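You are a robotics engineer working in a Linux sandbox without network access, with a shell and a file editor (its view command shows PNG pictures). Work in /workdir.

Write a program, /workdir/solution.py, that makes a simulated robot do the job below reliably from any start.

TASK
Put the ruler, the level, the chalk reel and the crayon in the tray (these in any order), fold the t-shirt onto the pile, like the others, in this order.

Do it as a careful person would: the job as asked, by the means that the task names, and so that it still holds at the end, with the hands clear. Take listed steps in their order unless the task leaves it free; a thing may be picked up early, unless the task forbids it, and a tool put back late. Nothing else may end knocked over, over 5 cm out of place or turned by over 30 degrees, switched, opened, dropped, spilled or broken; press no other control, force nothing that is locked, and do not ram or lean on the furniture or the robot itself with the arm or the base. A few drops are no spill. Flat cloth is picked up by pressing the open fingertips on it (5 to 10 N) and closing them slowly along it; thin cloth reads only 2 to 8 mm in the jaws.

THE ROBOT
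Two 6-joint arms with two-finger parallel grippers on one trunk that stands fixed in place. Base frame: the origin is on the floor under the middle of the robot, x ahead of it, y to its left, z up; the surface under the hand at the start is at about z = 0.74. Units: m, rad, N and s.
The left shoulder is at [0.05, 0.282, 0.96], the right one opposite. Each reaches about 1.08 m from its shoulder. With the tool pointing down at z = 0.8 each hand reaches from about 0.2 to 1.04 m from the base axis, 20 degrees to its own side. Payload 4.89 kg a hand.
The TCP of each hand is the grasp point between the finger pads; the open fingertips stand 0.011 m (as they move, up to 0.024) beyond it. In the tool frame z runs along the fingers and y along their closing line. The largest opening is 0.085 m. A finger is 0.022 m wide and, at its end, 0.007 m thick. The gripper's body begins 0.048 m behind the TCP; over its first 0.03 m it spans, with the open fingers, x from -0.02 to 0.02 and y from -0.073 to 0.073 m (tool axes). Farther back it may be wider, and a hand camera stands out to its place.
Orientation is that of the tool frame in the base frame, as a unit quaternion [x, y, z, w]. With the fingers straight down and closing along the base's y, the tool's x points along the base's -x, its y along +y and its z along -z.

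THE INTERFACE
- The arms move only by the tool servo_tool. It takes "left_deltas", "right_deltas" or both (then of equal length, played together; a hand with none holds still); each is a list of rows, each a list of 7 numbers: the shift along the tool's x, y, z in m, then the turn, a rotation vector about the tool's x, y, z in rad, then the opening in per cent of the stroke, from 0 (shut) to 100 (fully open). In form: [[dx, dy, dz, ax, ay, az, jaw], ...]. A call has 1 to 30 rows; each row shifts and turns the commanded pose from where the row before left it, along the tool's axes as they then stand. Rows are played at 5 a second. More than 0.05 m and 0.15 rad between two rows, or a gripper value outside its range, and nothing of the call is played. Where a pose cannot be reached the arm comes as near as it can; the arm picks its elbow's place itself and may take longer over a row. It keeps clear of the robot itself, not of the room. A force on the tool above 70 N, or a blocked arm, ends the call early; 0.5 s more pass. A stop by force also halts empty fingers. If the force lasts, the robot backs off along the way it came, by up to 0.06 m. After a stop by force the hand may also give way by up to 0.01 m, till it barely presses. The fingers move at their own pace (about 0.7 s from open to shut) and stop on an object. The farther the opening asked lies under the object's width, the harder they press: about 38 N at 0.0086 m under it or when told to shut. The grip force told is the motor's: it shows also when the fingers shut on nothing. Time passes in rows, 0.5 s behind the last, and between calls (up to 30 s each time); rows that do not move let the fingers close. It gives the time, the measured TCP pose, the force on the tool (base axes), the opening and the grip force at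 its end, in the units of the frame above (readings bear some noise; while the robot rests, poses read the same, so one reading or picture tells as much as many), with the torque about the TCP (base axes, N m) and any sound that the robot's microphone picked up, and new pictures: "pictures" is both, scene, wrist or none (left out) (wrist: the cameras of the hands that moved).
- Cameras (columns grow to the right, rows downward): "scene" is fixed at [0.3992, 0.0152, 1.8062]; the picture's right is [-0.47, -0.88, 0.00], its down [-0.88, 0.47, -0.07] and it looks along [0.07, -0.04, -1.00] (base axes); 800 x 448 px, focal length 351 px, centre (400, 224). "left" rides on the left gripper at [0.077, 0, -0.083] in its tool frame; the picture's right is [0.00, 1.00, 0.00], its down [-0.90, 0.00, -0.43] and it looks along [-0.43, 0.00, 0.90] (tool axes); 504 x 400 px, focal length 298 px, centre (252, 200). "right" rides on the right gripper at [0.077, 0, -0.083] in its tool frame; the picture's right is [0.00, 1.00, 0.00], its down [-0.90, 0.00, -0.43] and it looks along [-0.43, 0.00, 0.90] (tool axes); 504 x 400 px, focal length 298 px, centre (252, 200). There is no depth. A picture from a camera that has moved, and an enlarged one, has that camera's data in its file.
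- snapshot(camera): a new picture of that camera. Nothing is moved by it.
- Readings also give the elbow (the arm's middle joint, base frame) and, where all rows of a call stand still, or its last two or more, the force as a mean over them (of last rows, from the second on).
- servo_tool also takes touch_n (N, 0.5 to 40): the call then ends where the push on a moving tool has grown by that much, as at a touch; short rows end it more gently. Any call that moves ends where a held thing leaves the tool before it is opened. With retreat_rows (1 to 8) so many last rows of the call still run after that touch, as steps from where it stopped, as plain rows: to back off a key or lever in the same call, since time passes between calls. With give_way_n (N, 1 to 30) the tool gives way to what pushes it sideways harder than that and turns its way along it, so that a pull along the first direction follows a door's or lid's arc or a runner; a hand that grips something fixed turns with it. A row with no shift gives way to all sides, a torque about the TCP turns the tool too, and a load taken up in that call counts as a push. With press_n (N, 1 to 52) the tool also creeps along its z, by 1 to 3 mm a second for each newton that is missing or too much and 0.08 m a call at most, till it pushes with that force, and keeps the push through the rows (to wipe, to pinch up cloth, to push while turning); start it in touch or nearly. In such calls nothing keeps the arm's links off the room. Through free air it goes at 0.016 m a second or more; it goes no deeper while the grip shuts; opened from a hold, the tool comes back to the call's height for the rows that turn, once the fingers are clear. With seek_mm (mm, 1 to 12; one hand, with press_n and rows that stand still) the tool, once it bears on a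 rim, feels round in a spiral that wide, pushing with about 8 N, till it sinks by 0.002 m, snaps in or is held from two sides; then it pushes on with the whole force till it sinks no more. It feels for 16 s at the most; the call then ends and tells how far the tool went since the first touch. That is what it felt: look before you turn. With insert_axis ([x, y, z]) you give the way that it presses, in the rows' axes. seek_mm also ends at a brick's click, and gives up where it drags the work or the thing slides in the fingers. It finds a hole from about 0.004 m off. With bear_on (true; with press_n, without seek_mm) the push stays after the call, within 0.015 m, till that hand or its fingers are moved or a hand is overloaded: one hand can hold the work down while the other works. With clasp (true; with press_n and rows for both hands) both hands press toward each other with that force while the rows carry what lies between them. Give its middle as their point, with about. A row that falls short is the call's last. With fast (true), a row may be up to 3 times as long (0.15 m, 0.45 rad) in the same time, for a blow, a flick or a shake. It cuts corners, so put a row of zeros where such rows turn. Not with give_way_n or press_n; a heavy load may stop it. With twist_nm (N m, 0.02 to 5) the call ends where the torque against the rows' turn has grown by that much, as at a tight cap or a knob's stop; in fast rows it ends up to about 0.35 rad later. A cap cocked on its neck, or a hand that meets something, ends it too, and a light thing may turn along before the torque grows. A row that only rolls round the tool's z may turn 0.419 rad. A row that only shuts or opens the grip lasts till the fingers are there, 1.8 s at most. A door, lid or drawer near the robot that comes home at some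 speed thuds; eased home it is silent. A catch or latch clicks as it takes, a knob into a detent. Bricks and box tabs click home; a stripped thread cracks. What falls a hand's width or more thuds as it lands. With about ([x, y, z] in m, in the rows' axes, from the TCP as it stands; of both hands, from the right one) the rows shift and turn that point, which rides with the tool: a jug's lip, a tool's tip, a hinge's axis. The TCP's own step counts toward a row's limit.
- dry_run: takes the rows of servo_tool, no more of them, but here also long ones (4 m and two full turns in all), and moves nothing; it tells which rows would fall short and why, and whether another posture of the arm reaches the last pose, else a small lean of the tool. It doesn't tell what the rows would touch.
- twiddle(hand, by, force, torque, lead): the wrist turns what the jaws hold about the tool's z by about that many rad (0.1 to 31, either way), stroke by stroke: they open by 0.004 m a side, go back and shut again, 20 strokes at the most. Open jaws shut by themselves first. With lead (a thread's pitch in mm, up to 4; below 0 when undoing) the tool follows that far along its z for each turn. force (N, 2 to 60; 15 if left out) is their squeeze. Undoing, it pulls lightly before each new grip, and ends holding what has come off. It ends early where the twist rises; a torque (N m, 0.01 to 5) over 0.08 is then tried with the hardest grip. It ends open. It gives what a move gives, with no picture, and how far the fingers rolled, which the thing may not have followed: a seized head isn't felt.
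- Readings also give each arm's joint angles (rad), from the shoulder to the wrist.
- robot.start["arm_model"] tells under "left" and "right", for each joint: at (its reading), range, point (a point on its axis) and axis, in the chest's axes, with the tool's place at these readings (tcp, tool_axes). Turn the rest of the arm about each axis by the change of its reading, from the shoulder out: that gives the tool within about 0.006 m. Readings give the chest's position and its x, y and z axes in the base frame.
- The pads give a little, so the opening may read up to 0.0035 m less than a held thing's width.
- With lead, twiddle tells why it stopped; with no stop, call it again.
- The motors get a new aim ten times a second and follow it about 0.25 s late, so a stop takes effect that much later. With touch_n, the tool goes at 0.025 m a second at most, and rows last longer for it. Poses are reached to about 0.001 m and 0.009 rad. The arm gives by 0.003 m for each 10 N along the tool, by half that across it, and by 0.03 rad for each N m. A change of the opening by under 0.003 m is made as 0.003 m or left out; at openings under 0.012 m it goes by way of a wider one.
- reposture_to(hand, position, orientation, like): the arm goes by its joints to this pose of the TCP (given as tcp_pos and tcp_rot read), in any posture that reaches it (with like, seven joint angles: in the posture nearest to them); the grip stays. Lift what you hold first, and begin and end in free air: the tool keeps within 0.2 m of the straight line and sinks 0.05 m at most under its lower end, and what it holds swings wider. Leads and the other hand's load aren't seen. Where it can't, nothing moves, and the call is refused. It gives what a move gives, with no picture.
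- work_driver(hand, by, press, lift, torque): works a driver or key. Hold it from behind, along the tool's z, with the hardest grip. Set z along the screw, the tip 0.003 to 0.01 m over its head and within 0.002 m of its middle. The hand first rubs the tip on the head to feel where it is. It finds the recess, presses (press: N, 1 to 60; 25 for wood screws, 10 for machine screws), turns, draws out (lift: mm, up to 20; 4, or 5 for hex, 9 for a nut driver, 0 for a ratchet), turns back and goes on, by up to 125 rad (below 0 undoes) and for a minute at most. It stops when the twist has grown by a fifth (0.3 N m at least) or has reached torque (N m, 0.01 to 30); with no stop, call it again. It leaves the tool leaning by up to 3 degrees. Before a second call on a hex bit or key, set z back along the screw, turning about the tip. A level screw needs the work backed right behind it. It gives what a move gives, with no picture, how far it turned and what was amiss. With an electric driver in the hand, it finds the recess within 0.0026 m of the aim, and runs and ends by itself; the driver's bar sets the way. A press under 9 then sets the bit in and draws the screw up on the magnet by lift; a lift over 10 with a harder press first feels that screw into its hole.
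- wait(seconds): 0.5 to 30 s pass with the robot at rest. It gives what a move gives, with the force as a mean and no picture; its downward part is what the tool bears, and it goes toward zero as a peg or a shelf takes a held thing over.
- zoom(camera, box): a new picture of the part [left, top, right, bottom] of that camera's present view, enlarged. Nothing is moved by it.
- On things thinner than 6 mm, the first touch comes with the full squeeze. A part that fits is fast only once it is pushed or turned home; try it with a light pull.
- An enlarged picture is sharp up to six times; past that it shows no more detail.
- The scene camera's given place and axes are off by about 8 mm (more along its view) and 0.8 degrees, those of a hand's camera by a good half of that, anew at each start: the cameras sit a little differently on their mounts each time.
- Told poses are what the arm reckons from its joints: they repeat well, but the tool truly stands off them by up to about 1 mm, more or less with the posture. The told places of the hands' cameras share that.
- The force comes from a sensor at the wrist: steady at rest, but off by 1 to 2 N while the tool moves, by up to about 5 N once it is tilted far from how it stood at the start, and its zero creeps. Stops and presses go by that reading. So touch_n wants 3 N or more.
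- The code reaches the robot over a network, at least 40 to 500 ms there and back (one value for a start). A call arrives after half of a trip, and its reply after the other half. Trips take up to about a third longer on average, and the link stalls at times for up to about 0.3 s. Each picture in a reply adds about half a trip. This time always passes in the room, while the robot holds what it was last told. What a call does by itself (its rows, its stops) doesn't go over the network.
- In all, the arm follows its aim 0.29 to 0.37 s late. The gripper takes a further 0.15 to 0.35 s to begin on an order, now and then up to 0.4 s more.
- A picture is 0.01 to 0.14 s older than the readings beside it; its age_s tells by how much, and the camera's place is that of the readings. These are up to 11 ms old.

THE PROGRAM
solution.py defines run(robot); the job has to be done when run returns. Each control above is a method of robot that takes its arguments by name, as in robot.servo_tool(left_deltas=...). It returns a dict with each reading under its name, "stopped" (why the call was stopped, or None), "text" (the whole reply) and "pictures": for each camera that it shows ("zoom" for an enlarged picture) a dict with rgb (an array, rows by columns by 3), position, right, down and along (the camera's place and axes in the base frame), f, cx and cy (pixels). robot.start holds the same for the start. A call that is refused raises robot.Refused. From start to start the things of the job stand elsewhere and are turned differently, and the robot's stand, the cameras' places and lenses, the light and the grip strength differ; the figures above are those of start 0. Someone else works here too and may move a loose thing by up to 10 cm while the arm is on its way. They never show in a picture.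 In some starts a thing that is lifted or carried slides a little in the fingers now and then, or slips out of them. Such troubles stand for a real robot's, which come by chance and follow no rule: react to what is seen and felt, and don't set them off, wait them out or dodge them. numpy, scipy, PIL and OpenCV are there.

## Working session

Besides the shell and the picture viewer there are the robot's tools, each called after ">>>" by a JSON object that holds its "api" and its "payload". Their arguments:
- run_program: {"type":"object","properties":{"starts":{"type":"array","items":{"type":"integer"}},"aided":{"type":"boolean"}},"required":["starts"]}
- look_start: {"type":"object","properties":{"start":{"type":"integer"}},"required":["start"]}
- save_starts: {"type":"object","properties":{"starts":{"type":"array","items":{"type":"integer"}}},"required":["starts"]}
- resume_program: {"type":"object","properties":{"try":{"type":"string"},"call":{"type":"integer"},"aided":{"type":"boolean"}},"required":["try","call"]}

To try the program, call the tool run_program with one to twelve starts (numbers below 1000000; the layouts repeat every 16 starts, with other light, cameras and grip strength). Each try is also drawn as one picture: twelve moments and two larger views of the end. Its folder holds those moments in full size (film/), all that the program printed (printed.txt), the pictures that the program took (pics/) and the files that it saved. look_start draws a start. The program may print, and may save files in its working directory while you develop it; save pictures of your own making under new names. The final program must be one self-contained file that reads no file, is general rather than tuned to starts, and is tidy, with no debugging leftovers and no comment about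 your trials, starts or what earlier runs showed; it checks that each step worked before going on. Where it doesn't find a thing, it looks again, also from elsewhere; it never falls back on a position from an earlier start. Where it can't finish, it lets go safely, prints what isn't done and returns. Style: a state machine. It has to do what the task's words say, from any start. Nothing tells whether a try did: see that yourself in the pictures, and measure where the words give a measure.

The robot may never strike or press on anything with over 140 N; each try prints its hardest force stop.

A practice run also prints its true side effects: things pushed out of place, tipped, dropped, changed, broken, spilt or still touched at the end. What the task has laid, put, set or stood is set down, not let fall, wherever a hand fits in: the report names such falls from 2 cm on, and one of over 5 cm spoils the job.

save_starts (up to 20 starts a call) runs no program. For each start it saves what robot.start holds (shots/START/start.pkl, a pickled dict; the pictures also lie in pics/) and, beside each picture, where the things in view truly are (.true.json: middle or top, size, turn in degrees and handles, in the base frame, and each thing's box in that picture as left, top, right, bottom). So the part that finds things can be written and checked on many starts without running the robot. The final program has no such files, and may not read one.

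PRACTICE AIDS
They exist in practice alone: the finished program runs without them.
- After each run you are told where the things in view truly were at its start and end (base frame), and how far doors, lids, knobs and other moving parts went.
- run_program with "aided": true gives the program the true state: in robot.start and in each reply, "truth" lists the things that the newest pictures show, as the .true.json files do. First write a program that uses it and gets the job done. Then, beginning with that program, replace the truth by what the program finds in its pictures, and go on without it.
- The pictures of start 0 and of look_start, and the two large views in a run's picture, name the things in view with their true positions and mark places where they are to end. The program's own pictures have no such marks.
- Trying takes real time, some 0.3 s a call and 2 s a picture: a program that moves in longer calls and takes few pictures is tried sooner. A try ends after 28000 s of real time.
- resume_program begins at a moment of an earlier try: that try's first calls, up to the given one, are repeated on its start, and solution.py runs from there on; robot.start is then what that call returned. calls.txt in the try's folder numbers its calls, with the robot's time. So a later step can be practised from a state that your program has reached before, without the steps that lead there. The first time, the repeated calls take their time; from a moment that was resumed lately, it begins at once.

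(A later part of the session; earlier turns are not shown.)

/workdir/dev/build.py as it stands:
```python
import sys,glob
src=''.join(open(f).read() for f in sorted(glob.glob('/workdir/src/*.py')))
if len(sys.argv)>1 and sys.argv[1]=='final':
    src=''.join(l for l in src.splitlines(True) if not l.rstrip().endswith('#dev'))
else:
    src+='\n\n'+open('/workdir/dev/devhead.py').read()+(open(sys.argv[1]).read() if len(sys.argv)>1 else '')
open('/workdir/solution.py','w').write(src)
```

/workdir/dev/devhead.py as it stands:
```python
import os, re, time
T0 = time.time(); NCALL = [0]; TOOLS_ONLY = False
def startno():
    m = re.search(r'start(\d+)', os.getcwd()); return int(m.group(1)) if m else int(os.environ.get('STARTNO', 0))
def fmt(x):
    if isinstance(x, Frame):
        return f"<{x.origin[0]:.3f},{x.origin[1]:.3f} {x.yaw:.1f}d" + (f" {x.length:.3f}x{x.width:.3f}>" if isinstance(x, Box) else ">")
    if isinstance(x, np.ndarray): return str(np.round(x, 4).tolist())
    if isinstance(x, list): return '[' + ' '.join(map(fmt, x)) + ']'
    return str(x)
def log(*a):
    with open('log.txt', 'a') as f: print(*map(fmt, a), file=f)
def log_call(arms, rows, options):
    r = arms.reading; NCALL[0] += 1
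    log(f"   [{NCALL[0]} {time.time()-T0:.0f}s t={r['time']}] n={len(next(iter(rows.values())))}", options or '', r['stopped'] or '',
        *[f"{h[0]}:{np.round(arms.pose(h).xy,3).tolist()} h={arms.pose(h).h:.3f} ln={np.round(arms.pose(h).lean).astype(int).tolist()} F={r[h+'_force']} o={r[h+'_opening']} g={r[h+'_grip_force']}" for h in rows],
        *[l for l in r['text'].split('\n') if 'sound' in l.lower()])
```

```bash
cd /workdir && python3 dev/build.py final && wc -l solution.py && grep -n "#dev\|open(" solution.py | head; md5sum solution.py; ls runs | tail -5
```

```text
937 solution.py
a07ee063a838c5317a1db0f9793609a4  solution.py
020_start27
020_start29
021_start18
021_start26
021_start29
```

```bash
cd /workdir && sed -n 1,480p solution.py
```

```text
"""Put the four tools in the tray, then fold the t-shirt and lay it on the pile.

The job is a state machine: each state is a method that returns the next state.
Lengths are in metres and angles in degrees.  Heights called `h` are those of the
fingertips over the table.
"""
from collections import namedtuple
from contextlib import suppress
from itertools import combinations

import cv2
import numpy as np
from scipy.spatial.transform import Rotation

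HANDS = LEFT, RIGHT = "left", "right"
TABLE_Z = 0.74
ARM_AXIS = {LEFT: np.array([0.06, 0.42]), RIGHT: np.array([0.06, -0.42])}  # about which each arm swings
CAMERA_ON_TOOL = np.array([0.077, 0.0, -0.083])
STROKE = 0.085

Kind = namedtuple("Kind", "colour length width height")
TOOLS = {
    "chalk reel": Kind("grey", 0.080, 0.052, 0.030),
    "level": Kind("green", 0.100, 0.032, 0.018),
    "ruler": Kind("yellow", 0.120, 0.022, 0.020),
    "crayon": Kind("orange", 0.110, 0.016, 0.016),
}
TRAY = Kind("red", 0.200, 0.170, 0.040)


class Trouble(Exception):
    """A step could not be done."""


class NotSeen(Trouble):
    """The pictures do not show what a step needs."""


# ---------------------------------------------------------------- geometry

def unit(angle):
    return np.array([np.cos(np.radians(angle)), np.sin(np.radians(angle))])


def heading(vector):
    return float(np.degrees(np.arctan2(vector[1], vector[0])))


def nearest_turn(angle, to, period=180):
    """The angle, changed by whole periods, that lies nearest to another."""
    return to + (angle - to + period / 2) % period - period / 2


class Frame:
    """Axes u and v on the table, v to the left of u."""

    def __init__(self, origin, yaw):
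        self.origin, self.yaw = np.array(origin, float), float(yaw)
        self.axes = np.array([unit(yaw), unit(yaw + 90)])

    def __call__(self, u, v):
        return self.origin + np.stack(np.broadcast_arrays(u, v), -1) @ self.axes

    def local(self, points):
        return (np.asarray(points) - self.origin) @ self.axes.T

    def moved(self, u, v, turn=0.0):
        return Frame(self(u, v), self.yaw + turn)


class Box(Frame):
    """A rectangle about its middle, with its length along u."""

    def __init__(self, origin, yaw, length, width):
        super().__init__(origin, yaw)
        self.length, self.width = length, width

    @classmethod
    def around(cls, points):
        middle, (a, b), yaw = cv2.minAreaRect(np.float32(points) * 1000)
        return cls(np.divide(middle, 1000), nearest_turn(yaw + 90 * (b > a), 0),
                   max(a, b) / 1000, min(a, b) / 1000)

    @classmethod
    def along_spread(cls, points):
        """The box of a rounded shape, along the way that it spreads most."""
        frame = Frame(points.mean(0), nearest_turn(heading(np.linalg.eigh(np.cov(points.T))[1][:, 1]), 0))
        return cls(frame.origin, frame.yaw, *np.ptp(frame.local(points), axis=0))

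    def corners(self):
        return self(np.array([1, 1, -1, -1]) * self.length / 2, np.array([1, -1, -1, 1]) * self.width / 2)

    def holds(self, points, margin=0.0):
        return bool((np.abs(self.local(points)) <= [self.length / 2 + margin, self.width / 2 + margin]).all())


# ------------------------------------------------------------------ vision

WORKPLACE = Box((0.6, -0.25), 0, 0.66, 1.5)  # the part of the table in front of the robot
TABLE_COLOUR = np.array([150.0, 119.0, 95.5])  # in white light


def tint_of(rgb):
    """Red and blue as against green, which is the same in light and shade."""
    return np.log(rgb[..., ::2] / rgb[..., 1:2])


def disc(size):
    return cv2.getStructuringElement(cv2.MORPH_ELLIPSE, (int(size) | 1, int(size) | 1))


def opened(mask, size):
    return cv2.morphologyEx(mask.astype(np.uint8), cv2.MORPH_OPEN, disc(size))


def blobs(mask, most=12):
    """The largest connected parts of a mask, with their holes filled."""
    outlines, _ = cv2.findContours(mask.astype(np.uint8), cv2.RETR_EXTERNAL, cv2.CHAIN_APPROX_NONE)
    return [cv2.drawContours(np.zeros(mask.shape, np.uint8), [outline], -1, 1, -1)
            for outline in sorted(outlines, key=cv2.contourArea, reverse=True)[:most] if len(outline) > 8]


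def filled(mask):
    return sum(blobs(mask, 40), np.zeros(mask.shape, np.uint8))


class View:
    """A wrist picture, its pixels sorted by their colour relative to the table's."""

    # name: (range of the hue's angle, range of the distance from the table's colour)
    COLOURS = {
        "red": ((-24, 25), (0.36, 9)),
        "orange": ((-70, -33), (0.36, 9)),
        "yellow": ((-107, -82), (0.36, 9)),
        "green": ((168, 250), (0.36, 9)),
        "grey": ((112, 160), (0.18, 0.52)),
        "blue": ((122, 155), (0.46, 9)),
        "table": ((-180, 180), (0, 0.16)),
    }
    # Where the left one of the open fingers shows, in parts of the picture.
    FINGER = np.array([[0, 0.79], [0.13, 0.70], [0.22, 0.575], [0.34, 0.575], [0.345, 0.76],
                       [0.28, 0.94], [0.5, 0.94], [0.5, 1], [0, 1]])

    def __init__(self, picture, table_colour=TABLE_COLOUR, offset=(0.0, 0.0, 0.0)):
        self.axes = np.array([picture["right"], picture["down"], picture["along"]], float)
        self.position = np.asarray(picture["position"]) + offset
        self.focal, self.centre = picture["f"], np.array([picture["cx"], picture["cy"]]) - 0.5
        rgb = cv2.GaussianBlur(picture["rgb"].astype(np.float32), (0, 0), 0.8) + 4
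        tint = tint_of(rgb)
        places = self.on_plane(np.argwhere(np.ones(rgb.shape[:2]))[:, ::-1], 0).reshape(tint.shape)
        brown = (abs(tint - tint_of(TABLE_COLOUR)) < [0.15, 0.17]).all(-1) & (rgb[..., 1] > 45)
        brown &= (abs(places - WORKPLACE.origin) < (WORKPLACE.length / 2, WORKPLACE.width / 2)).all(-1)
        self.table_colour = table_colour
        if brown.mean() > 0.04:
            red, blue = np.exp(np.median(tint[brown], 0))
            self.table_colour = np.median(rgb[brown, 1]) * np.array([red, 1, blue])
        tint -= tint_of(self.table_colour)
        # Where a sheen or overexposure bleaches them, orange and yellow are told by their brightness.
        light = rgb[..., 1] > 1.5 * self.table_colour[1]
        tint[~light & (rgb[..., 0] > 248) & (tint[..., 1] < -0.14)] = 0.35, -0.35
        bleached = (rgb[..., :2] > 252).all(-1) & (rgb[..., 2] < 222)
        tint[bleached | light & (tint[..., 0] > -0.2) & (tint[..., 1] < -0.17)] = -0.05, -0.7
        self.hue = np.degrees(np.arctan2(tint[..., 1], tint[..., 0]))
        self.strength = np.linalg.norm(tint, axis=-1)
        self.clear = np.zeros(brown.shape, np.uint8)
        self.clear[1:-1, 1:-1] = 1
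        for side in (self.FINGER, [1, 0] + self.FINGER * [-1, 1]):
            cv2.fillPoly(self.clear, [np.int32(side * brown.shape[::-1])], 0)

    def mask(self, colour):
        (first, last), (least, most) = self.COLOURS[colour]
        in_hue = (self.hue - first) % 360 <= last - first
        return self.clear & in_hue & (least <= self.strength) & (self.strength < most)

    def ground(self):
        return self.mask("table") | self.mask("red") | self.mask("blue")

    def on_plane(self, pixels, h):
        rays = np.c_[(pixels - self.centre) / self.focal, np.ones(len(pixels))] @ self.axes
        return self.position[:2] + rays[:, :2] * ((TABLE_Z + h - self.position[2]) / rays[:, 2:])

    def sample(self, mask, points, h):
        """The mask's values at a grid of points on a level plane."""
        seen = (np.dstack([points, np.full(points.shape[:2], TABLE_Z + h)]) - self.position) @ self.axes.T
        pixels = np.float32(self.centre + self.focal * seen[..., :2] / np.maximum(seen[..., 2:], 1e-3))
        return cv2.remap(np.float32(mask), pixels[..., 0], pixels[..., 1], cv2.INTER_LINEAR)

    def table_ends(self, frame):
        """How far the table is seen to go on along a frame's u."""
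        steps = np.arange(0, 0.6, 0.004)
        points = frame(steps[None, :], np.linspace(-0.06, 0.06, 9)[:, None])
        ground = cv2.morphologyEx(self.ground(), cv2.MORPH_CLOSE, disc(5))
        return steps[np.argmin(np.r_[np.median(self.sample(ground, points, 0), axis=0)[:-1] > 0.5, False])]

    def find(self, kind, whole=True):
        """The box of the thing of this kind, if the picture shows all of it (or else a good part)."""
        per_metre = self.focal / (self.position[2] - TABLE_Z)
        mask = self.mask(kind.colour)
        if kind.colour == "orange":  # where yellow meets red, it looks orange too
            mask &= ~cv2.dilate(opened(self.mask("yellow"), 3), disc(9))
        parts = blobs(opened(filled(mask), min(0.35 * kind.width, 0.018) * per_metre))
        ground = self.ground()
        if kind.colour == "orange":  # its label may part it in two
            parts += [one | other for one, other in combinations(parts[:6], 2)]
        best, least = None, 1.0
        shortfall = (0.025, 0.012) if whole else (0.7 * kind.length, 0.7 * kind.width)
        for part in parts:
            pixels = np.argwhere(part)[:, ::-1]
            hull = cv2.fillConvexPoly(np.zeros_like(part), cv2.convexHull(np.int32(pixels)), 1)
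            rim = cv2.dilate(hull, disc(5)) > 0
            around = (cv2.dilate(hull, disc(0.02 * per_metre + 7)) > 0) & ~rim
            points = self.on_plane(pixels, kind.height * (1.0 if kind is TRAY else 0.6))
            box = Box.along_spread(points) if kind.colour == "grey" else Box.around(points)
            excess = np.array([box.length - kind.length, box.width - kind.width])
            misfit = np.max(np.maximum(excess / (0.025, 0.018), -excess / shortfall))
            if misfit < least and self.clear[rim].all() == whole and ground[around].mean() > (0.35 if whole else 0.25):
                best, least = box, misfit
        return best


class Cloth:
    """A patch of blue cloth as a map over a frame, with rows along u and columns along v."""

    CELL = 0.002

    def __init__(self, views, frame, h, reach=(0.4, 0.5), near=None):
        self.frame = frame
        self.us, self.vs = (np.arange(-half, half, self.CELL) for half in reach)
        points = frame(self.us[:, None], self.vs[None, :])
        seen = sum(view.sample(view.clear, points, h) for view in views)
        blue = sum(view.sample(view.mask("blue"), points, h) for view in views) / np.maximum(seen, 0.5)
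        whole = filled(blue > 0.5)
        cores = blobs(opened(whole, 0.06 / self.CELL))
        if not cores:
            raise NotSeen("no cloth is in view")
        core = cores[0] if near is None else min(
            cores, key=lambda part: np.linalg.norm(points[part > 0] - near, axis=1).mean())
        self.mask = blobs(whole & cv2.dilate(core, disc(0.05 / self.CELL)))[0] > 0
        self.points = points[self.mask]
        self.whole = bool(seen[cv2.dilate(np.uint8(self.mask), disc(3)) > 0].min() > 0.5)
        self.print = np.float32(1 - np.minimum(blue, 1)) * cv2.erode(np.uint8(self.mask), disc(7)) * (seen > 0.9)

    def across(self, u, band=0.015):
        """The right and left edge (v) at a place along u."""
        return self._edges(self.mask[abs(self.us - u) <= band], self.vs)

    def along(self, v, band=0.015):
        """The near and far edge (u) at a place along v."""
        return self._edges(self.mask.T[abs(self.vs - v) <= band], self.us)

    def _edges(self, lines, places):
        lines = lines[lines.any(1)]
        if not len(lines):
            raise NotSeen("the cloth is not where it should be")
        return np.median([places[lines.argmax(1)] - self.CELL / 2,
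                          places[::-1][lines[:, ::-1].argmax(1)] + self.CELL / 2], axis=1)

    def extent(self):
        """The least and the greatest u and v."""
        local = self.frame.local(self.points)
        return np.percentile(local, 0.05, axis=0), np.percentile(local, 99.95, axis=0)


def fit_flat_shirt(views, near):
    """The flat shirt, mapped over a frame at the middle of its hem with u toward the collar."""
    shirt = Cloth(views, Frame(near, 0), 0.003, (0.6, 0.6))
    for _ in range(3):
        (hem, _), (collar, _) = shirt.extent()
        us = hem + np.linspace(0.12, 0.45, 8) * (collar - hem)
        slope, middle = np.polyfit(us, [shirt.across(u).mean() for u in us], 1)
        u = (hem + collar) / 2
        shirt = Cloth(views, shirt.frame.moved(u, middle + slope * u, heading((1, slope))), 0.003, (0.46, 0.5))
    return shirt


def fit_folded(views, frame, h):
    """The box of a folded shirt, from its fold to its collar, square to its long sides."""
    for _ in range(3):
        cloth = Cloth(views, frame, h, (0.34, 0.34), frame.origin)
        (fold, _), (collar, _) = cloth.extent()
        us = fold + np.linspace(0.12, 0.78, 10) * (collar - fold)
        sides = np.array([cloth.across(u) for u in us])
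        slope, middle = np.polyfit(us, sides.mean(1), 1)
        width = np.median(np.diff(sides))
        fold = np.median([cloth.along(middle + v * width)[0] for v in np.linspace(-0.35, 0.35, 7)])
        u = (fold + collar) / 2
        frame = frame.moved(u, middle + slope * u, heading((1, slope)))
    return Box(frame.origin, frame.yaw, collar - fold, width), cloth


class Print:
    """The print on the shirt's chest, by which the chest is found again."""

    def __init__(self, shirt):
        rows, columns = np.nonzero(opened(shirt.print > 0.5, 3))
        if len(rows) < 300:
            raise NotSeen("the shirt's front is not in view")
        rows, columns = (slice(max(0, k.min() - 6), k.max() + 7) for k in (rows, columns))
        self.pattern = cv2.GaussianBlur(shirt.print, (0, 0), 1.5)[rows, columns]
        self.pattern = self.pattern - self.pattern.mean()
        self.pattern /= (self.pattern ** 2).sum()
        self.corner = np.array([shirt.us[rows.start], shirt.vs[columns.start]])

    def locate(self, cloth, turn=24):
        """The flat shirt's frame as it has moved with the chest, and how well the print fits there."""
        picture = cv2.GaussianBlur(cloth.print, (0, 0), 1.5)
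        middle = np.array([len(cloth.vs), len(cloth.us)]) / 2
        best = (-1.0, None)
        for angle in np.arange(-turn, turn + 0.1, 0.5):
            turned = cv2.warpAffine(picture, cv2.getRotationMatrix2D(tuple(middle), -angle, 1), picture.shape[::-1])
            _, score, _, (column, row) = cv2.minMaxLoc(cv2.matchTemplate(turned, self.pattern, cv2.TM_CCORR))
            if score > best[0]:
                best = score, cloth.frame.moved(0, 0, angle).moved(*([cloth.us[row], cloth.vs[column]] - self.corner))
        return best[1], best[0]


# ------------------------------------------------------------------ motion

# The place of the shut fingertips, the tool's turn about the vertical, the opening in per cent,
# the way and angle by which the fingers point off the vertical, and how far (0 to 1) a lean that
# the reach calls for may tilt the fingers' closing line.
Pose = namedtuple("Pose", "xy h yaw jaw lean free", defaults=(100.0, (0.0, 0.0), 1.0))
TIP = 0.024  # from the TCP to the shut fingertips
# How far from its arm's axis a hand reaches at these outward leans, on the table and 0.55 over it.
REACH_LEANS = (-40, 0, 15, 25, 35, 45, 55, 65, 75)
REACH = np.array([[0.700, 0.892, 0.962, 1.005, 1.040, 1.062, 1.078, 1.088, 1.090],
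                  [0.450, 0.640, 0.740, 0.810, 0.870, 0.930, 0.972, 1.010, 1.035]])


def orientation(yaw, lean):
    tilt = Rotation.from_rotvec(np.radians([lean[1], -lean[0], 0.0]))
    return (tilt * Rotation.from_euler("z", yaw, degrees=True)).as_matrix() @ np.diag([-1.0, 1.0, -1.0])


def tcp_of(hand, pose):
    """The TCP's place and axes for a pose, leaning out when it is far and in when it is close."""
    away = np.asarray(pose.xy) - ARM_AXIS[hand]
    distance = np.linalg.norm(away)
    radial, lean = away / distance, np.array(pose.lean, float)
    least = np.interp(distance, REACH[0] + (REACH[1] - REACH[0]) * (pose.h / 0.55) ** 2, REACH_LEANS)
    most = (distance - 0.305 + 0.25 * min(pose.h, 0.15)) / 0.0048
    missing = np.clip(lean @ radial, least, max(least, most)) - lean @ radial
    square = unit(pose.yaw) * np.sign(unit(pose.yaw) @ radial)
    way = pose.free * radial + (1 - pose.free) * square
    lean += way * np.clip(missing / max(0.45, way @ radial), -35, 75)
    axes = orientation(pose.yaw, lean)
    return np.r_[pose.xy, TABLE_Z + pose.h] - TIP * axes[:, 2], axes


def turn_between(axes, other):
    return Rotation.from_matrix(axes.T @ other).as_rotvec()


class Arms:
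    """Moves the hands through poses and takes their pictures."""

    REST = {LEFT: Pose((0.45, 0.45), 0.30, -90), RIGHT: Pose((0.48, -0.55), 0.34, 0)}

    def __init__(self, robot):
        self.robot, self.reading = robot, robot.start
        self.aim = {hand: Pose((0, 0), 0, 0) for hand in HANDS}
        self.table_colour = dict.fromkeys(HANDS, TABLE_COLOUR)
        self.camera_error = {hand: np.zeros(2) for hand in HANDS}
        self.sidestep = (0.0, 0.0)

    def tcp(self, hand):
        place, turn = self.reading[hand + "_tcp_pos"], self.reading[hand + "_tcp_rot"]
        return np.array(place), Rotation.from_quat(turn).as_matrix()

    def pose(self, hand):
        place, axes = self.tcp(hand)
        tip, way = place + TIP * axes[:, 2], axes[:, 2]
        lean = unit(heading(way)) * np.degrees(np.arccos(np.clip(-way[2], -1, 1)))
        yaw = heading(-(orientation(0, -lean) @ orientation(0, (0, 0)) @ axes)[:, 0])
        return self.aim[hand]._replace(xy=tip[:2], h=tip[2] - TABLE_Z, lean=lean,
                                       yaw=nearest_turn(yaw, self.aim[hand].yaw, 360))

    def opening(self, hand):
        return self.reading[hand + "_opening"]

    def servo(self, rows, **options):
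        """Play rows, and tell whether the call was taken.  A refused call may still have moved the arms."""
        try:
            self.reading = self.robot.servo_tool(**{hand + "_deltas": rows[hand] for hand in rows}, **options)
            return True
        except self.robot.Refused:
            self.reading = self.robot.wait(seconds=0.5)
            return False

    def grip(self, hands, *openings, **options):
        rows = [[0, 0, 0, 0, 0, 0, float(jaw)] for jaw in openings]
        if not self.servo(dict.fromkeys(hands, rows), **options):
            self.servo(dict.fromkeys(hands, rows[-1:]), **options)
        for hand in hands:
            self.aim[hand] = self.aim[hand]._replace(jaw=openings[-1])

    def go(self, ways, step=0.045, **options):
        """Take each hand through its list of poses.  Returns why the move was stopped, if it was."""
        path, at, stalls = self.path(ways, step), 0, 0
        for hand in ways:
            self.aim[hand] = ways[hand][-1]
        while True:
            part = path[at:at + 30]
            self.servo({hand: self.rows(hand, [point[hand] for point in part]) for hand in ways}, **options)
            if self.reading["stopped"]:
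                return self.reading["stopped"]
            misses = [max(self.miss(hand, *point[hand][:2]) for hand in ways) for point in part]
            if misses[-1] < 0.012:
                at += len(part)
                if at == len(path):
                    return None
            else:
                at, stalls = min(at + int(np.argmin(misses)) + 1, len(path) - 1), stalls + 1
                if stalls > 4:
                    raise Trouble("an arm cannot reach its place")

    def path(self, ways, step):
        """Points (place, axes, opening) for the hands, one row apart."""
        path, last = [], {hand: self.pose(hand) for hand in ways}
        for poses in zip(*ways.values()):
            legs = [(hand, last[hand], pose) for hand, pose in zip(ways, poses)]
            count = 1
            for hand, start, end in legs:
                (place, axes), (goal, goal_axes) = tcp_of(hand, start), tcp_of(hand, end._replace(yaw=start.yaw))
                turn = np.hypot(np.radians(end.yaw - start.yaw), np.linalg.norm(turn_between(axes, goal_axes)))
                count = max(count, int(np.ceil(max(np.linalg.norm(goal - place) / step, turn / 0.125))))
            for share in np.arange(1, count + 1) / count:
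                path.append({hand: (*tcp_of(hand, Pose(*((1 - share) * np.asarray(a) + share * np.asarray(b)
                                                         for a, b in zip(start, end)))), end.jaw)
                             for hand, start, end in legs})
            last = dict(zip(ways, poses))
        return path

    def rows(self, hand, points):
        (place, axes), rows = self.tcp(hand), []
        for goal, goal_axes, jaw in points:
            shift, turn = axes.T @ (goal - place), turn_between(axes, goal_axes)
            shift, turn = shift / max(1, np.linalg.norm(shift) / 0.0495), turn / max(1, np.linalg.norm(turn) / 0.148)
            rows.append([*map(float, shift), *map(float, turn), float(jaw)])
            place, axes = place + axes @ shift, axes @ Rotation.from_rotvec(turn).as_matrix()
        return rows

    def miss(self, hand, goal, goal_axes):
        place, axes = self.tcp(hand)
        return max(np.linalg.norm(goal - place), 0.1 * np.linalg.norm(turn_between(axes, goal_axes)))

    def move(self, ways, step=0.045):
        """Like go, for moves that nothing should stop."""
        stopped = self.go(ways, step)
        if stopped:
            raise Trouble(f"a move was stopped: {stopped}")

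    def rise(self, hands, h):
        self.move({hand: [self.pose(hand)._replace(h=max(h, self.pose(hand).h))] for hand in hands})

    def release(self):
        """Set down whatever the hands hold, and raise them clear."""
        shut = [hand for hand in HANDS if self.aim[hand].jaw == 0]
        if shut:
            self.go({hand: [self.pose(hand)._replace(h=min(0.06, self.pose(hand).h))] for hand in shut}, 0.03)
            self.go({hand: [self.pose(hand)._replace(h=0.006)] for hand in shut}, touch_n=4)
            self.grip(shut, min(100, 100 * (max(map(self.opening, shut)) + 0.02) / STROKE))
        self.go({hand: [self.pose(hand)._replace(h=max(0.15, self.pose(hand).h))] for hand in HANDS}, 0.03)

    def view(self, hand):
        picture = self.robot.snapshot(camera=hand)["pictures"][hand]
        error = Frame((0, 0), self.pose(hand).yaw)(*self.camera_error[hand])
        view = View(picture, self.table_colour[hand], -np.r_[error, 0])
        self.table_colour[hand] = view.table_colour
        return view

    def look(self, hand, xy, height, yaw=0.0):
        """A picture from straight above a place, with the other hand out of the way."""
        lean = -12.5 * unit(yaw)
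        axes = orientation(yaw, lean)
        tip = np.r_[np.add(xy, self.sidestep), height] - axes @ (CAMERA_ON_TOOL - [0, 0, TIP])
        poses = {**self.REST, hand: Pose(tip[:2], tip[2], yaw, 100, lean)}
        self.move({each: [pose] for each, pose in poses.items()})
        return self.view(hand)
```

```bash
cd /workdir && sed -n 480,940p solution.py
```

```text
    def calibrate(self, hand, xy, height, measure):
        """Measure a box from two opposite sides, which shows how the camera sits off its place."""
        first, second = (measure(self.look(hand, xy, height, yaw)) for yaw in (85, -95))
        if first is None or second is None:
            return None
        error = Frame((0, 0), 85).local(first.origin - second.origin) / 2
        if np.linalg.norm(error) > 0.02:
            return None
        self.camera_error[hand] += error
        return Box((first.origin + second.origin) / 2, (first.yaw + nearest_turn(second.yaw, first.yaw)) / 2,
                   (first.length + second.length) / 2, (first.width + second.width) / 2)


# --------------------------------------------------------------------- job

class ToolStates:
    """The states that put the tools in the tray, with the left hand."""

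    LOOKOUTS = [(0.44, 0.17), (0.62, 0.17), (0.42, 0.40), (0.42, -0.08), (0.62, 0.40), (0.62, -0.08), (0.80, 0.15)]
    GRIP_H, CARRY_H, FLOOR = 0.004, 0.06, 0.004
    MOST_TRIES = 5

    def __init__(self, arms):
        self.arms = arms
        self.tray, self.places, self.stowed = None, {}, set()
        self.tries = dict.fromkeys(TOOLS, 0)
        self.name = self.held = None

    def undone(self):
        return [f"the {name} is not in the tray" for name in TOOLS if name not in self.stowed]

    def note(self, view):
        """Keep the places of the tools in this picture, and return their names."""
        found = {name: view.find(kind) for name, kind in TOOLS.items()}
        found = {name: box for name, box in found.items() if box}
        self.places.update(found)
        return set(found)

    def search(self, kind, first=()):
        """Look from one place after another until a thing of this kind is seen."""
        for xy in [*first, *self.LOOKOUTS]:
            for _ in range(2):
                view = self.arms.look(LEFT, np.clip(xy, (0.34, -0.12), (0.82, 0.55)), 0.52)
                self.note(view)
                box, part = view.find(kind), view.find(kind, whole=False)
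                if box:
                    return box
                if not part:
                    break
                xy = part.origin
        return None

    def find_tray(self):
        rough = self.search(TRAY)
        self.tray = rough and self.arms.calibrate(LEFT, rough.origin, 0.42, lambda view: view.find(TRAY))
        if self.tray is None:
            raise NotSeen("the tray is not to be seen")
        return self.choose_tool

    def choose_tool(self):
        waiting = [name for name in TOOLS if name not in self.stowed]
        if not waiting:
            return None
        self.name = waiting[0]
        self.tries[self.name] += 1
        if self.tries[self.name] > self.MOST_TRIES:
            raise Trouble(f"the {self.name} could not be put in the tray")
        if self.name not in self.places and not self.search(TOOLS[self.name], [self.arms.pose(LEFT).xy]):
            return self.choose_tool
        return self.take_tool

    def take_tool(self):
        arms, kind, box = self.arms, TOOLS[self.name], self.places.pop(self.name)
        aside = 0.05 * (self.tries[self.name] % 3 - 1)  # each try looks from another side
        for _ in range(3):
            yaw = nearest_turn(box.yaw, -40)
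            arms.move({LEFT: [Pose(Frame(box.origin, yaw)(0.02, aside), 0.15, yaw)]})
            last, box = box, arms.view(LEFT).find(kind)
            if box is None:
                return self.choose_tool
            if np.linalg.norm(box.origin - last.origin) < 0.02 and abs(nearest_turn(box.yaw - last.yaw, 0)) < 12:
                break
        jaw = min(100, 100 * (box.width + 0.016) / STROKE)
        grip = Pose(box.origin, self.GRIP_H, nearest_turn(box.yaw, yaw), jaw, free=0.5)
        arms.move({LEFT: [grip._replace(h=0.08), grip._replace(h=0.045)]})
        if arms.go({LEFT: [grip]}, touch_n=5) and arms.pose(LEFT).h > self.GRIP_H + 0.006:
            arms.rise([LEFT], 0.12)
            return self.choose_tool
        arms.grip([LEFT], 0)
        if not -0.012 < arms.opening(LEFT) - kind.width < 0.008:
            return self.let_go
        self.held = arms.pose(LEFT)
        return self.stow_tool

    def slot(self):
        """The tool's place in the tray.  The tools lie side by side, with room for a finger between
        them; the two widest are staggered instead."""
        edge = 0.022 - TRAY.length / 2
        for (name, kind), gap, stagger in zip(TOOLS.items(), (0.006, 0.014, 0.014, 0), (0.026, -0.02, 0, 0)):
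            if name == self.name:
                return self.tray.moved(edge + kind.width / 2, stagger, 90)
            edge += kind.width + gap

    def lower(self, above):
        """Carry the tool to a pose and lower it till it touches.  Returns how far over the tray's floor it then is."""
        arms = self.arms
        arms.go({LEFT: [arms.pose(LEFT)._replace(h=above.h), above]}, 0.035)
        arms.go({LEFT: [arms.pose(LEFT)._replace(h=self.held.h - 0.004)]}, 0.005, touch_n=4)
        return arms.pose(LEFT).h - self.held.h - self.FLOOR

    def stow_tool(self):
        """Set the tool down in its slot.  Where something is in the way, it goes back for another look."""
        slot, back = self.slot(), self.held._replace(h=self.held.h + self.CARRY_H)
        yaw = nearest_turn(slot.yaw, np.clip(back.yaw, -60, -20))
        above = back._replace(yaw=yaw, lean=Frame((0, 0), yaw - back.yaw)(*back.lean))
        heights = {}
        for shift in (0, 0), (0, 0.006), (0, -0.006), (0.014, 0), (-0.014, 0):
            heights[shift] = self.lower(above._replace(xy=slot(*shift)))
            if heights[shift] < 0.011 or self.arms.opening(LEFT) < 0.004:
                break
        else:
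            lowest = above._replace(xy=slot(*min(heights, key=heights.get)))
            self.lower(lowest if self.tries[self.name] > 1 else back)
        if self.arms.opening(LEFT) >= 0.004 and self.tray.holds(self.arms.pose(LEFT).xy):
            self.stowed.add(self.name)
        return self.let_go

    def let_go(self):
        self.arms.grip([LEFT], min(100, 100 * (self.arms.opening(LEFT) + 0.0095) / STROKE))
        self.arms.rise([LEFT], 0.12)
        return self.check_tray

    def check_tray(self):
        """See where the tray now stands, and that what was put in it lies there."""
        view = self.arms.look(LEFT, self.tray.origin, 0.42)
        seen = self.note(view)
        tray = view.find(TRAY) or self.search(TRAY, [self.tray.origin])
        if tray is None:
            raise NotSeen("the tray is not to be seen")
        self.tray = Box(tray.origin, nearest_turn(tray.yaw, self.tray.yaw), tray.length, tray.width)
        for name in [name for name in TOOLS if name in self.stowed or name == self.name]:
            if name not in seen:
                self.places.pop(name, None)
                self.search(TOOLS[name], [self.tray.origin - (0.1, 0)])
            box = self.places.get(name)
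            if box and self.tray.holds(box(np.array([-0.5, 0.5]) * TOOLS[name].length, 0), -0.002):
                self.stowed.add(name)
            elif box:
                self.stowed.discard(name)
        return self.choose_tool


class ShirtStates:
    """The states that fold the shirt onto the pile.

    The shirt is folded in half on the table.  Then both its sides are folded under in one hold, as
    it is laid on the pile.  That takes two hands, and the left arm cannot reach the pile, so the
    tray is slid out of the way and the pile is slid nearer.  Both are slid back at the end.
    """

    PILE_H, FOLDED_H = 0.04, 0.02
    BEND = 0.008        # the cloth that the bend of a side's fold takes up
    DRIFT = 0.027       # by which the cloth that is laid follows the hands
    GAP = 0.025         # between the pile and the half-folded shirt
    LEFTMOST = 0.24     # the y up to which the half-folded shirt's middle suits both arms
    PINCH_FORCE = 10
    GOOD_FIT = 0.7
    MOST_TRIES = 3

    def __init__(self, arms, tools):
        self.arms, self.tools = arms, tools
        self.shirt = self.print = self.place = self.chest = None
        self.tray = self.pile = self.pile_home = self.pile_print = None
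        self.collar = self.fold = self.lower_half = self.sleeve_y = self.twist = 0.0
        self.pile_h = self.PILE_H
        self.tries = {"half": 0, "sides": 0}
        self.folded = self.tray_away = self.pile_away = False

    def undone(self):
        return (["the t-shirt is not folded neatly on the pile"] * (not self.folded)
                + ["the tray is not back in its place"] * self.tray_away
                + ["the pile is not back in its place"] * self.pile_away)

    def count_try(self, step):
        self.tries[step] += 1
        if self.tries[step] > self.MOST_TRIES:
            raise Trouble("the shirt could not be folded")

    # ---- handling cloth

    def pinch(self, poses, jaw, least_left, least_right):
        """Pinch up the cloth at a pose for each hand.  Tells whether each holds at least so much."""
        arms = self.arms
        arms.move({hand: [pose._replace(h=pose.h + up, jaw=jaw) for up in (0.08, 0)] for hand, pose in poses.items()})
        arms.grip(poses, *[jaw] * 5, press_n=self.PINCH_FORCE)
        arms.grip(poses, *np.linspace(jaw, 16, 4)[1:], 0, 0, press_n=self.PINCH_FORCE)
        if least_left < arms.opening(LEFT) < 0.02 and least_right < arms.opening(RIGHT) < 0.02:
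            return True
        self.let_go()
        return False

    def let_go(self):
        self.arms.grip(HANDS, 28)
        poses = {hand: self.arms.pose(hand) for hand in HANDS}
        self.arms.move({hand: [pose._replace(h=pose.h + 0.08)] for hand, pose in poses.items()}, 0.03)

    def carry(self, step, *legs, least=0.0006):
        """Take the cloth through pairs of poses, leg by leg.  Should a hand lose it, it is set down."""
        for leg in legs:
            stopped = self.arms.go({hand: [line[hand] for line in leg] for hand in HANDS}, step)
            if stopped or min(map(self.arms.opening, HANDS)) < least:
                self.arms.release()
                return False
        return True

    def look_at_pile(self, frame):
        return self.arms.look(RIGHT, frame(0, 0.02), 0.58, -90)

    # ---- moving the tray and the pile

    def see_tray(self):
        for height in (0.42, 0.52, 0.6):
            view = self.arms.look(LEFT, self.tray.origin, height, -90)
            whole = view.find(TRAY)
            box = whole or view.find(TRAY, whole=False)
            if box:
                self.tray = Frame(box.origin, nearest_turn(box.yaw, self.tray.yaw))
            if whole:
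                return
        raise NotSeen("the tray is not to be seen")

    def slide_tray(self, way, step):
        """Take the tray by its near wall and slide it through these frames."""
        def pose(frame, h=TRAY.height - 0.014, jaw=0):
            return Pose(frame(0.003 - TRAY.length / 2, 0), h, frame.yaw - 90, jaw)

        arms = self.arms
        for _ in range(4):
            self.see_tray()
            if np.linalg.norm(self.tray.origin - way[-1].origin) < 0.015 and abs(self.tray.yaw - way[-1].yaw) < 6:
                return
            arms.move({LEFT: [pose(self.tray, 0.12, 24), pose(self.tray, 0.06, 24)]})
            if not arms.go({LEFT: [pose(self.tray, jaw=24)]}, touch_n=5):
                arms.grip([LEFT], 0)
                arms.go({LEFT: [pose(frame) for frame in way]}, step)
                self.tray = Frame(arms.pose(LEFT).xy, arms.pose(LEFT).yaw + 90).moved(TRAY.length / 2, 0)
                arms.grip([LEFT], 24)
            arms.rise([LEFT], 0.12)
        raise Trouble("the tray could not be slid to its place")

    def see_pile(self):
        """Find the pile again by the print on its top, and return the picture."""
        for shift in (0, 0.12, -0.12):
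            guess = self.pile.moved(0, shift)
            view = self.look_at_pile(guess)
            frame, fit = self.pile_print.locate(Cloth([view], guess, self.pile_h, (0.3, 0.3), guess.origin))
            if fit > self.GOOD_FIT:
                self.pile = Box(frame.origin, frame.yaw, self.pile.length, self.pile.width)
                return view
        raise NotSeen("the pile is not to be seen")

    def slide_pile(self, goal):
        """Push the pile sideways to a frame, with the right hand's open fingers upright against its edge."""
        def pose(frame, v, h=-0.008):
            frame = frame.moved(0, 0, -self.twist)
            return Pose(frame(0, side * v), h, frame.yaw - 90)

        arms, touching = self.arms, self.pile.width / 2 + 0.008
        view = self.see_pile()
        for _ in range(4):
            way = self.pile.local(goal.origin)[1]
            if abs(way) < 0.016:
                return view
            side, outline = -np.sign(way), Cloth([view], self.pile, 0.025, (0.3, 0.3), self.pile.origin)
            clear = 0.028 + max((side * outline.across(u)).max() for u in (-0.05, 0.05))
            arms.move({RIGHT: [pose(self.pile, clear, 0.13), pose(self.pile, clear, 0.06)]})
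            pushed = not arms.go({RIGHT: [pose(self.pile, clear)]}, touch_n=6)
            if pushed:
                arms.go({RIGHT: [pose(self.pile, touching + 0.005)]}, 0.008)
                arms.go({RIGHT: [pose(goal, touching)]}, 0.025)
                reached = Frame(arms.pose(RIGHT).xy, goal.yaw).moved(0, -side * touching)
                self.pile = Box(reached.origin, reached.yaw, self.pile.length, self.pile.width)
                arms.go({RIGHT: [pose(reached, touching + 0.025)]}, 0.025)
            arms.rise([RIGHT], 0.13)
            view = self.see_pile()
            if pushed and abs(way) > 0.1:
                self.twist = np.clip(self.twist + self.pile.yaw - goal.yaw, -5, 5)
        raise Trouble("the pile could not be slid to its place")

    # ---- states

    def find_shirt(self):
        views = [self.arms.look(RIGHT, (0.42, -0.3), 0.6), self.arms.look(RIGHT, (0.70, -0.3), 0.52)]
        shirt = fit_flat_shirt(views, (0.65, -0.3))
        for places in ((-0.2, 0.1), (-0.05,)):
            if not shirt.whole:
                views += [self.arms.look(RIGHT, shirt.frame(u, 0), 0.55) for u in places]
                shirt = fit_flat_shirt(views, shirt.frame.origin)
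        if self.shirt and len(shirt.points) < 0.85 * len(self.shirt.points):
            raise NotSeen("the shirt no longer lies flat")
        self.shirt, self.print, self.collar = shirt, Print(shirt), shirt.extent()[1][0]
        return self.fold_in_half if self.place else self.find_pile

    def find_pile(self):
        def measure(view):
            box, cloth = fit_folded([view], Frame(guess, 0), 0.025)
            return box if cloth.whole and 0.2 < box.width < 0.36 else None

        guess = self.shirt.frame(-0.19, -0.43)
        for _ in range(3):
            guess = fit_folded([self.arms.look(RIGHT, guess, 0.62)], Frame(guess, 0), 0.025)[0].origin
            self.pile = self.pile_home = self.arms.calibrate(RIGHT, guess, 0.55, measure)
            if self.pile:
                self.pile_print = Print(Cloth([self.arms.view(RIGHT)], self.pile, self.pile_h, (0.3, 0.3), guess))
                return self.make_room
        raise NotSeen("the pile is not to be seen")

    def make_room(self):
        """Choose the place for the half-folded shirt at the table's left end, and clear it of the tray."""
        shirt = self.shirt
        bare = Frame((0.68, shirt.frame(0.1, shirt.extent()[1][1] + 0.19)[1]), 0)
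        view = self.arms.look(LEFT, bare(0, 0.12), 0.56, -90)
        far, left = bare(view.table_ends(bare.moved(0, 0.08)), view.table_ends(bare.moved(0.08, 0, 90)))
        fold = max(shirt.frame(shirt.extent()[0][0], 0)[0], 0.33)
        self.place = Frame((fold, min(left - 0.25, self.LEFTMOST)), self.pile.yaw)
        self.tray, self.tray_away = self.tray or self.tools.tray, True
        aside = min(fold + 0.45, far - TRAY.length) + TRAY.length / 2
        self.slide_tray([Frame((x, bare.origin[1]), 0) for x in (self.tray.origin[0], aside)], 0.02)
        return self.find_shirt

    def fold_in_half(self):
        """Lift the shirt by a line across its middle and lay it down with its lower half beneath."""
        def line(frame, u, h, spread=0.005, free=1):
            return {hand: Pose(frame(u, side * (half + spread)), h, frame.yaw - 90 * side, 0, free=free)
                    for hand, side in ((LEFT, 1), (RIGHT, -1))}

        self.count_try("half")
        shirt, place = self.shirt, self.place
        fold = self.collar - self.pile.length
        half = np.diff(shirt.across(fold - 0.04))[0] / 2 - 0.023
        self.lower_half, start = fold - shirt.along(0, 0.15)[0], shirt.frame.moved(fold, 0)
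        for inward, jaw, least in (0, 46, 0.003), (0, 46, 0.003), (0.008, 56, 0.003), (0.004, 56, 0.002):
            if (self.pinch(line(start, 0, 0.004, -inward, 0), jaw, least, least)
                    and self.carry(0.04, [line(start, 0, 0.04, 0.005 - inward)], least=0.0015)):
                half -= inward
                break
        else:
            return self.find_shirt
        if not self.carry(0.04, [line(start.moved(0, 0.12), 0.02, 0.40)], [line(place, 0.41, 0.42)]):
            return self.find_shirt
        if self.carry(0.03, [line(place, 0.40, 0.37), line(place, 0.32, 0.27)],
                      [line(place, 0.06, 0.03), line(place, 0, 0.01)]):
            self.let_go()
        return self.check_half

    def check_half(self):
        middle = self.place.moved(0.18, 0)
        view = self.arms.look(LEFT, middle(0, -0.04), 0.62)
        self.chest, fit = self.print.locate(Cloth([view], middle, 0.008, (0.3, 0.2)))
        half = Cloth([view], self.chest, 0.008, (0.46, 0.39), middle.origin)
        folds = [half.along(v)[0] for v in np.linspace(-0.14, 0.14, 7)]
        self.fold = np.median(folds)
        if fit < self.GOOD_FIT or np.ptp(folds) > 0.05 or abs(self.collar - self.fold - self.pile.length) > 0.05:
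            raise NotSeen("the shirt does not lie smooth and square after its first fold")
        self.sleeve_y = half.points[:, 1].min()
        return self.fetch_pile

    def fetch_pile(self):
        self.pile_away = True
        self.slide_pile(Frame((self.pile.origin[0], self.sleeve_y - self.GAP - self.pile.width / 2), self.pile.yaw))
        return self.fold_sides

    def fold_sides(self):
        """Lift the shirt by the line of its right fold, lay its left side on the pile, and the rest back over that."""
        def line(frame, v, h, spread=0.001):
            return {LEFT: Pose(frame(far + spread, v), h, frame.yaw - 180, 0, free=1.4),
                    RIGHT: Pose(frame(near - spread, v), h, frame.yaw, 0, free=1.4)}

        self.count_try("sides")
        pile, start, top, near = self.pile, self.chest.moved(self.fold, 0), self.PILE_H, 0.022
        on_pile = pile.holds(start(pile.length / 2, 0), 0.05)
        inset, under, aside = (0.012, top + self.FOLDED_H, 0.10) if on_pile else (0.0, 0.006, -0.10)
        look_again = self.check_fold if on_pile else self.check_half
        width, edge = pile.width + self.BEND - inset, 0.004 + inset - pile.width / 2
        for failed, least in enumerate((0.0045, 0.004, 0.004)):
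            # A pinch that fails leaves a ridge, into which it has drawn some of the chest.
            far, ridge = self.lower_half - 0.038 - 0.012 * failed, edge - (0 if on_pile else 0.015 * failed)
            if (self.pinch(line(start, ridge, under, 0), 60, least, least - 0.001)
                    and self.carry(0.04, [line(start, ridge, under + 0.045)], least=0.003)):
                break
        else:
            return look_again
        hang = self.shirt.extent()[1][1] - edge
        goal, tip = pile.moved((self.fold - self.collar) / 2 + 0.006, self.DRIFT + inset / 2), 1.5 * width - hang
        if not self.carry(0.04, [line(start, edge + aside, under + hang - 0.045)],
                          [line(goal, tip - 0.02, top + hang + 0.015)]):
            return look_again
        if self.carry(0.03, [line(goal, tip, top + hang - 0.025), line(goal, width / 2, top + width - 0.01)],
                      [line(goal, 0, top + 0.17), line(goal, -width / 2, top + 0.02)]):
            self.let_go()
        return self.check_fold

    def lies_neatly(self, view):
        """Whether the shirt lies smooth on the pile, with its collar in the middle and nothing sticking out."""
        pile = self.pile
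        cloth = Cloth([view], pile, self.PILE_H + self.FOLDED_H / 2, (0.34, 0.34), pile.origin)
        chest, fit = self.print.locate(cloth)
        off = pile.local(chest(self.collar, 0)) - (pile.length / 2, 0)
        return (fit > self.GOOD_FIT and abs(off).max() < 0.025 and abs(chest.yaw - pile.yaw) < 7
                and pile.holds(cloth.points, 0.03))

    def check_fold(self):
        """Lay the shirt anew if it is not neat, as long as the line to take it by lies over the pile."""
        view, top = self.look_at_pile(self.pile), self.PILE_H + self.FOLDED_H
        cloth = Cloth([view], self.pile, top, (0.3, 0.3), self.pile.origin)
        self.chest, fit = self.print.locate(cloth)
        within_reach = fit > self.GOOD_FIT and self.pile.local(self.chest(self.collar / 2, 0))[1] > -0.012
        if not self.lies_neatly(view) and within_reach and self.tries["sides"] < self.MOST_TRIES:
            return self.fold_sides
        self.pile_h, self.pile_print = top, Print(cloth)
        return self.return_tray

    def return_tray(self):
        self.slide_tray([self.tools.tray], 0.004)
        self.tray_away = False
        return self.return_pile

    def return_pile(self):
        view = self.slide_pile(self.pile_home)
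        self.pile_away, self.folded = False, self.lies_neatly(view)
        return None


def advance(state, arms):
    """Run a state and return the next.  If it does not see what it needs, it looks again from elsewhere."""
    for arms.sidestep in (0.0, 0.0), (0.03, -0.06), (-0.04, 0.06):
        try:
            return state()
        except NotSeen as trouble:
            missing = trouble
    raise missing


def run(robot):
    arms = Arms(robot)
    tools = ToolStates(arms)
    shirt = ShirtStates(arms, tools)
    try:
        for state in (tools.find_tray, shirt.find_shirt):
            while state:
                state = advance(state, arms)
    except Exception as trouble:  # whatever it is, the hands have to let go
        print("Stopped:", trouble)
        with suppress(Trouble):
            arms.release()
    undone = tools.undone() + shirt.undone()
    print("Not done: " + "; ".join(undone) if undone else "Done.")
```

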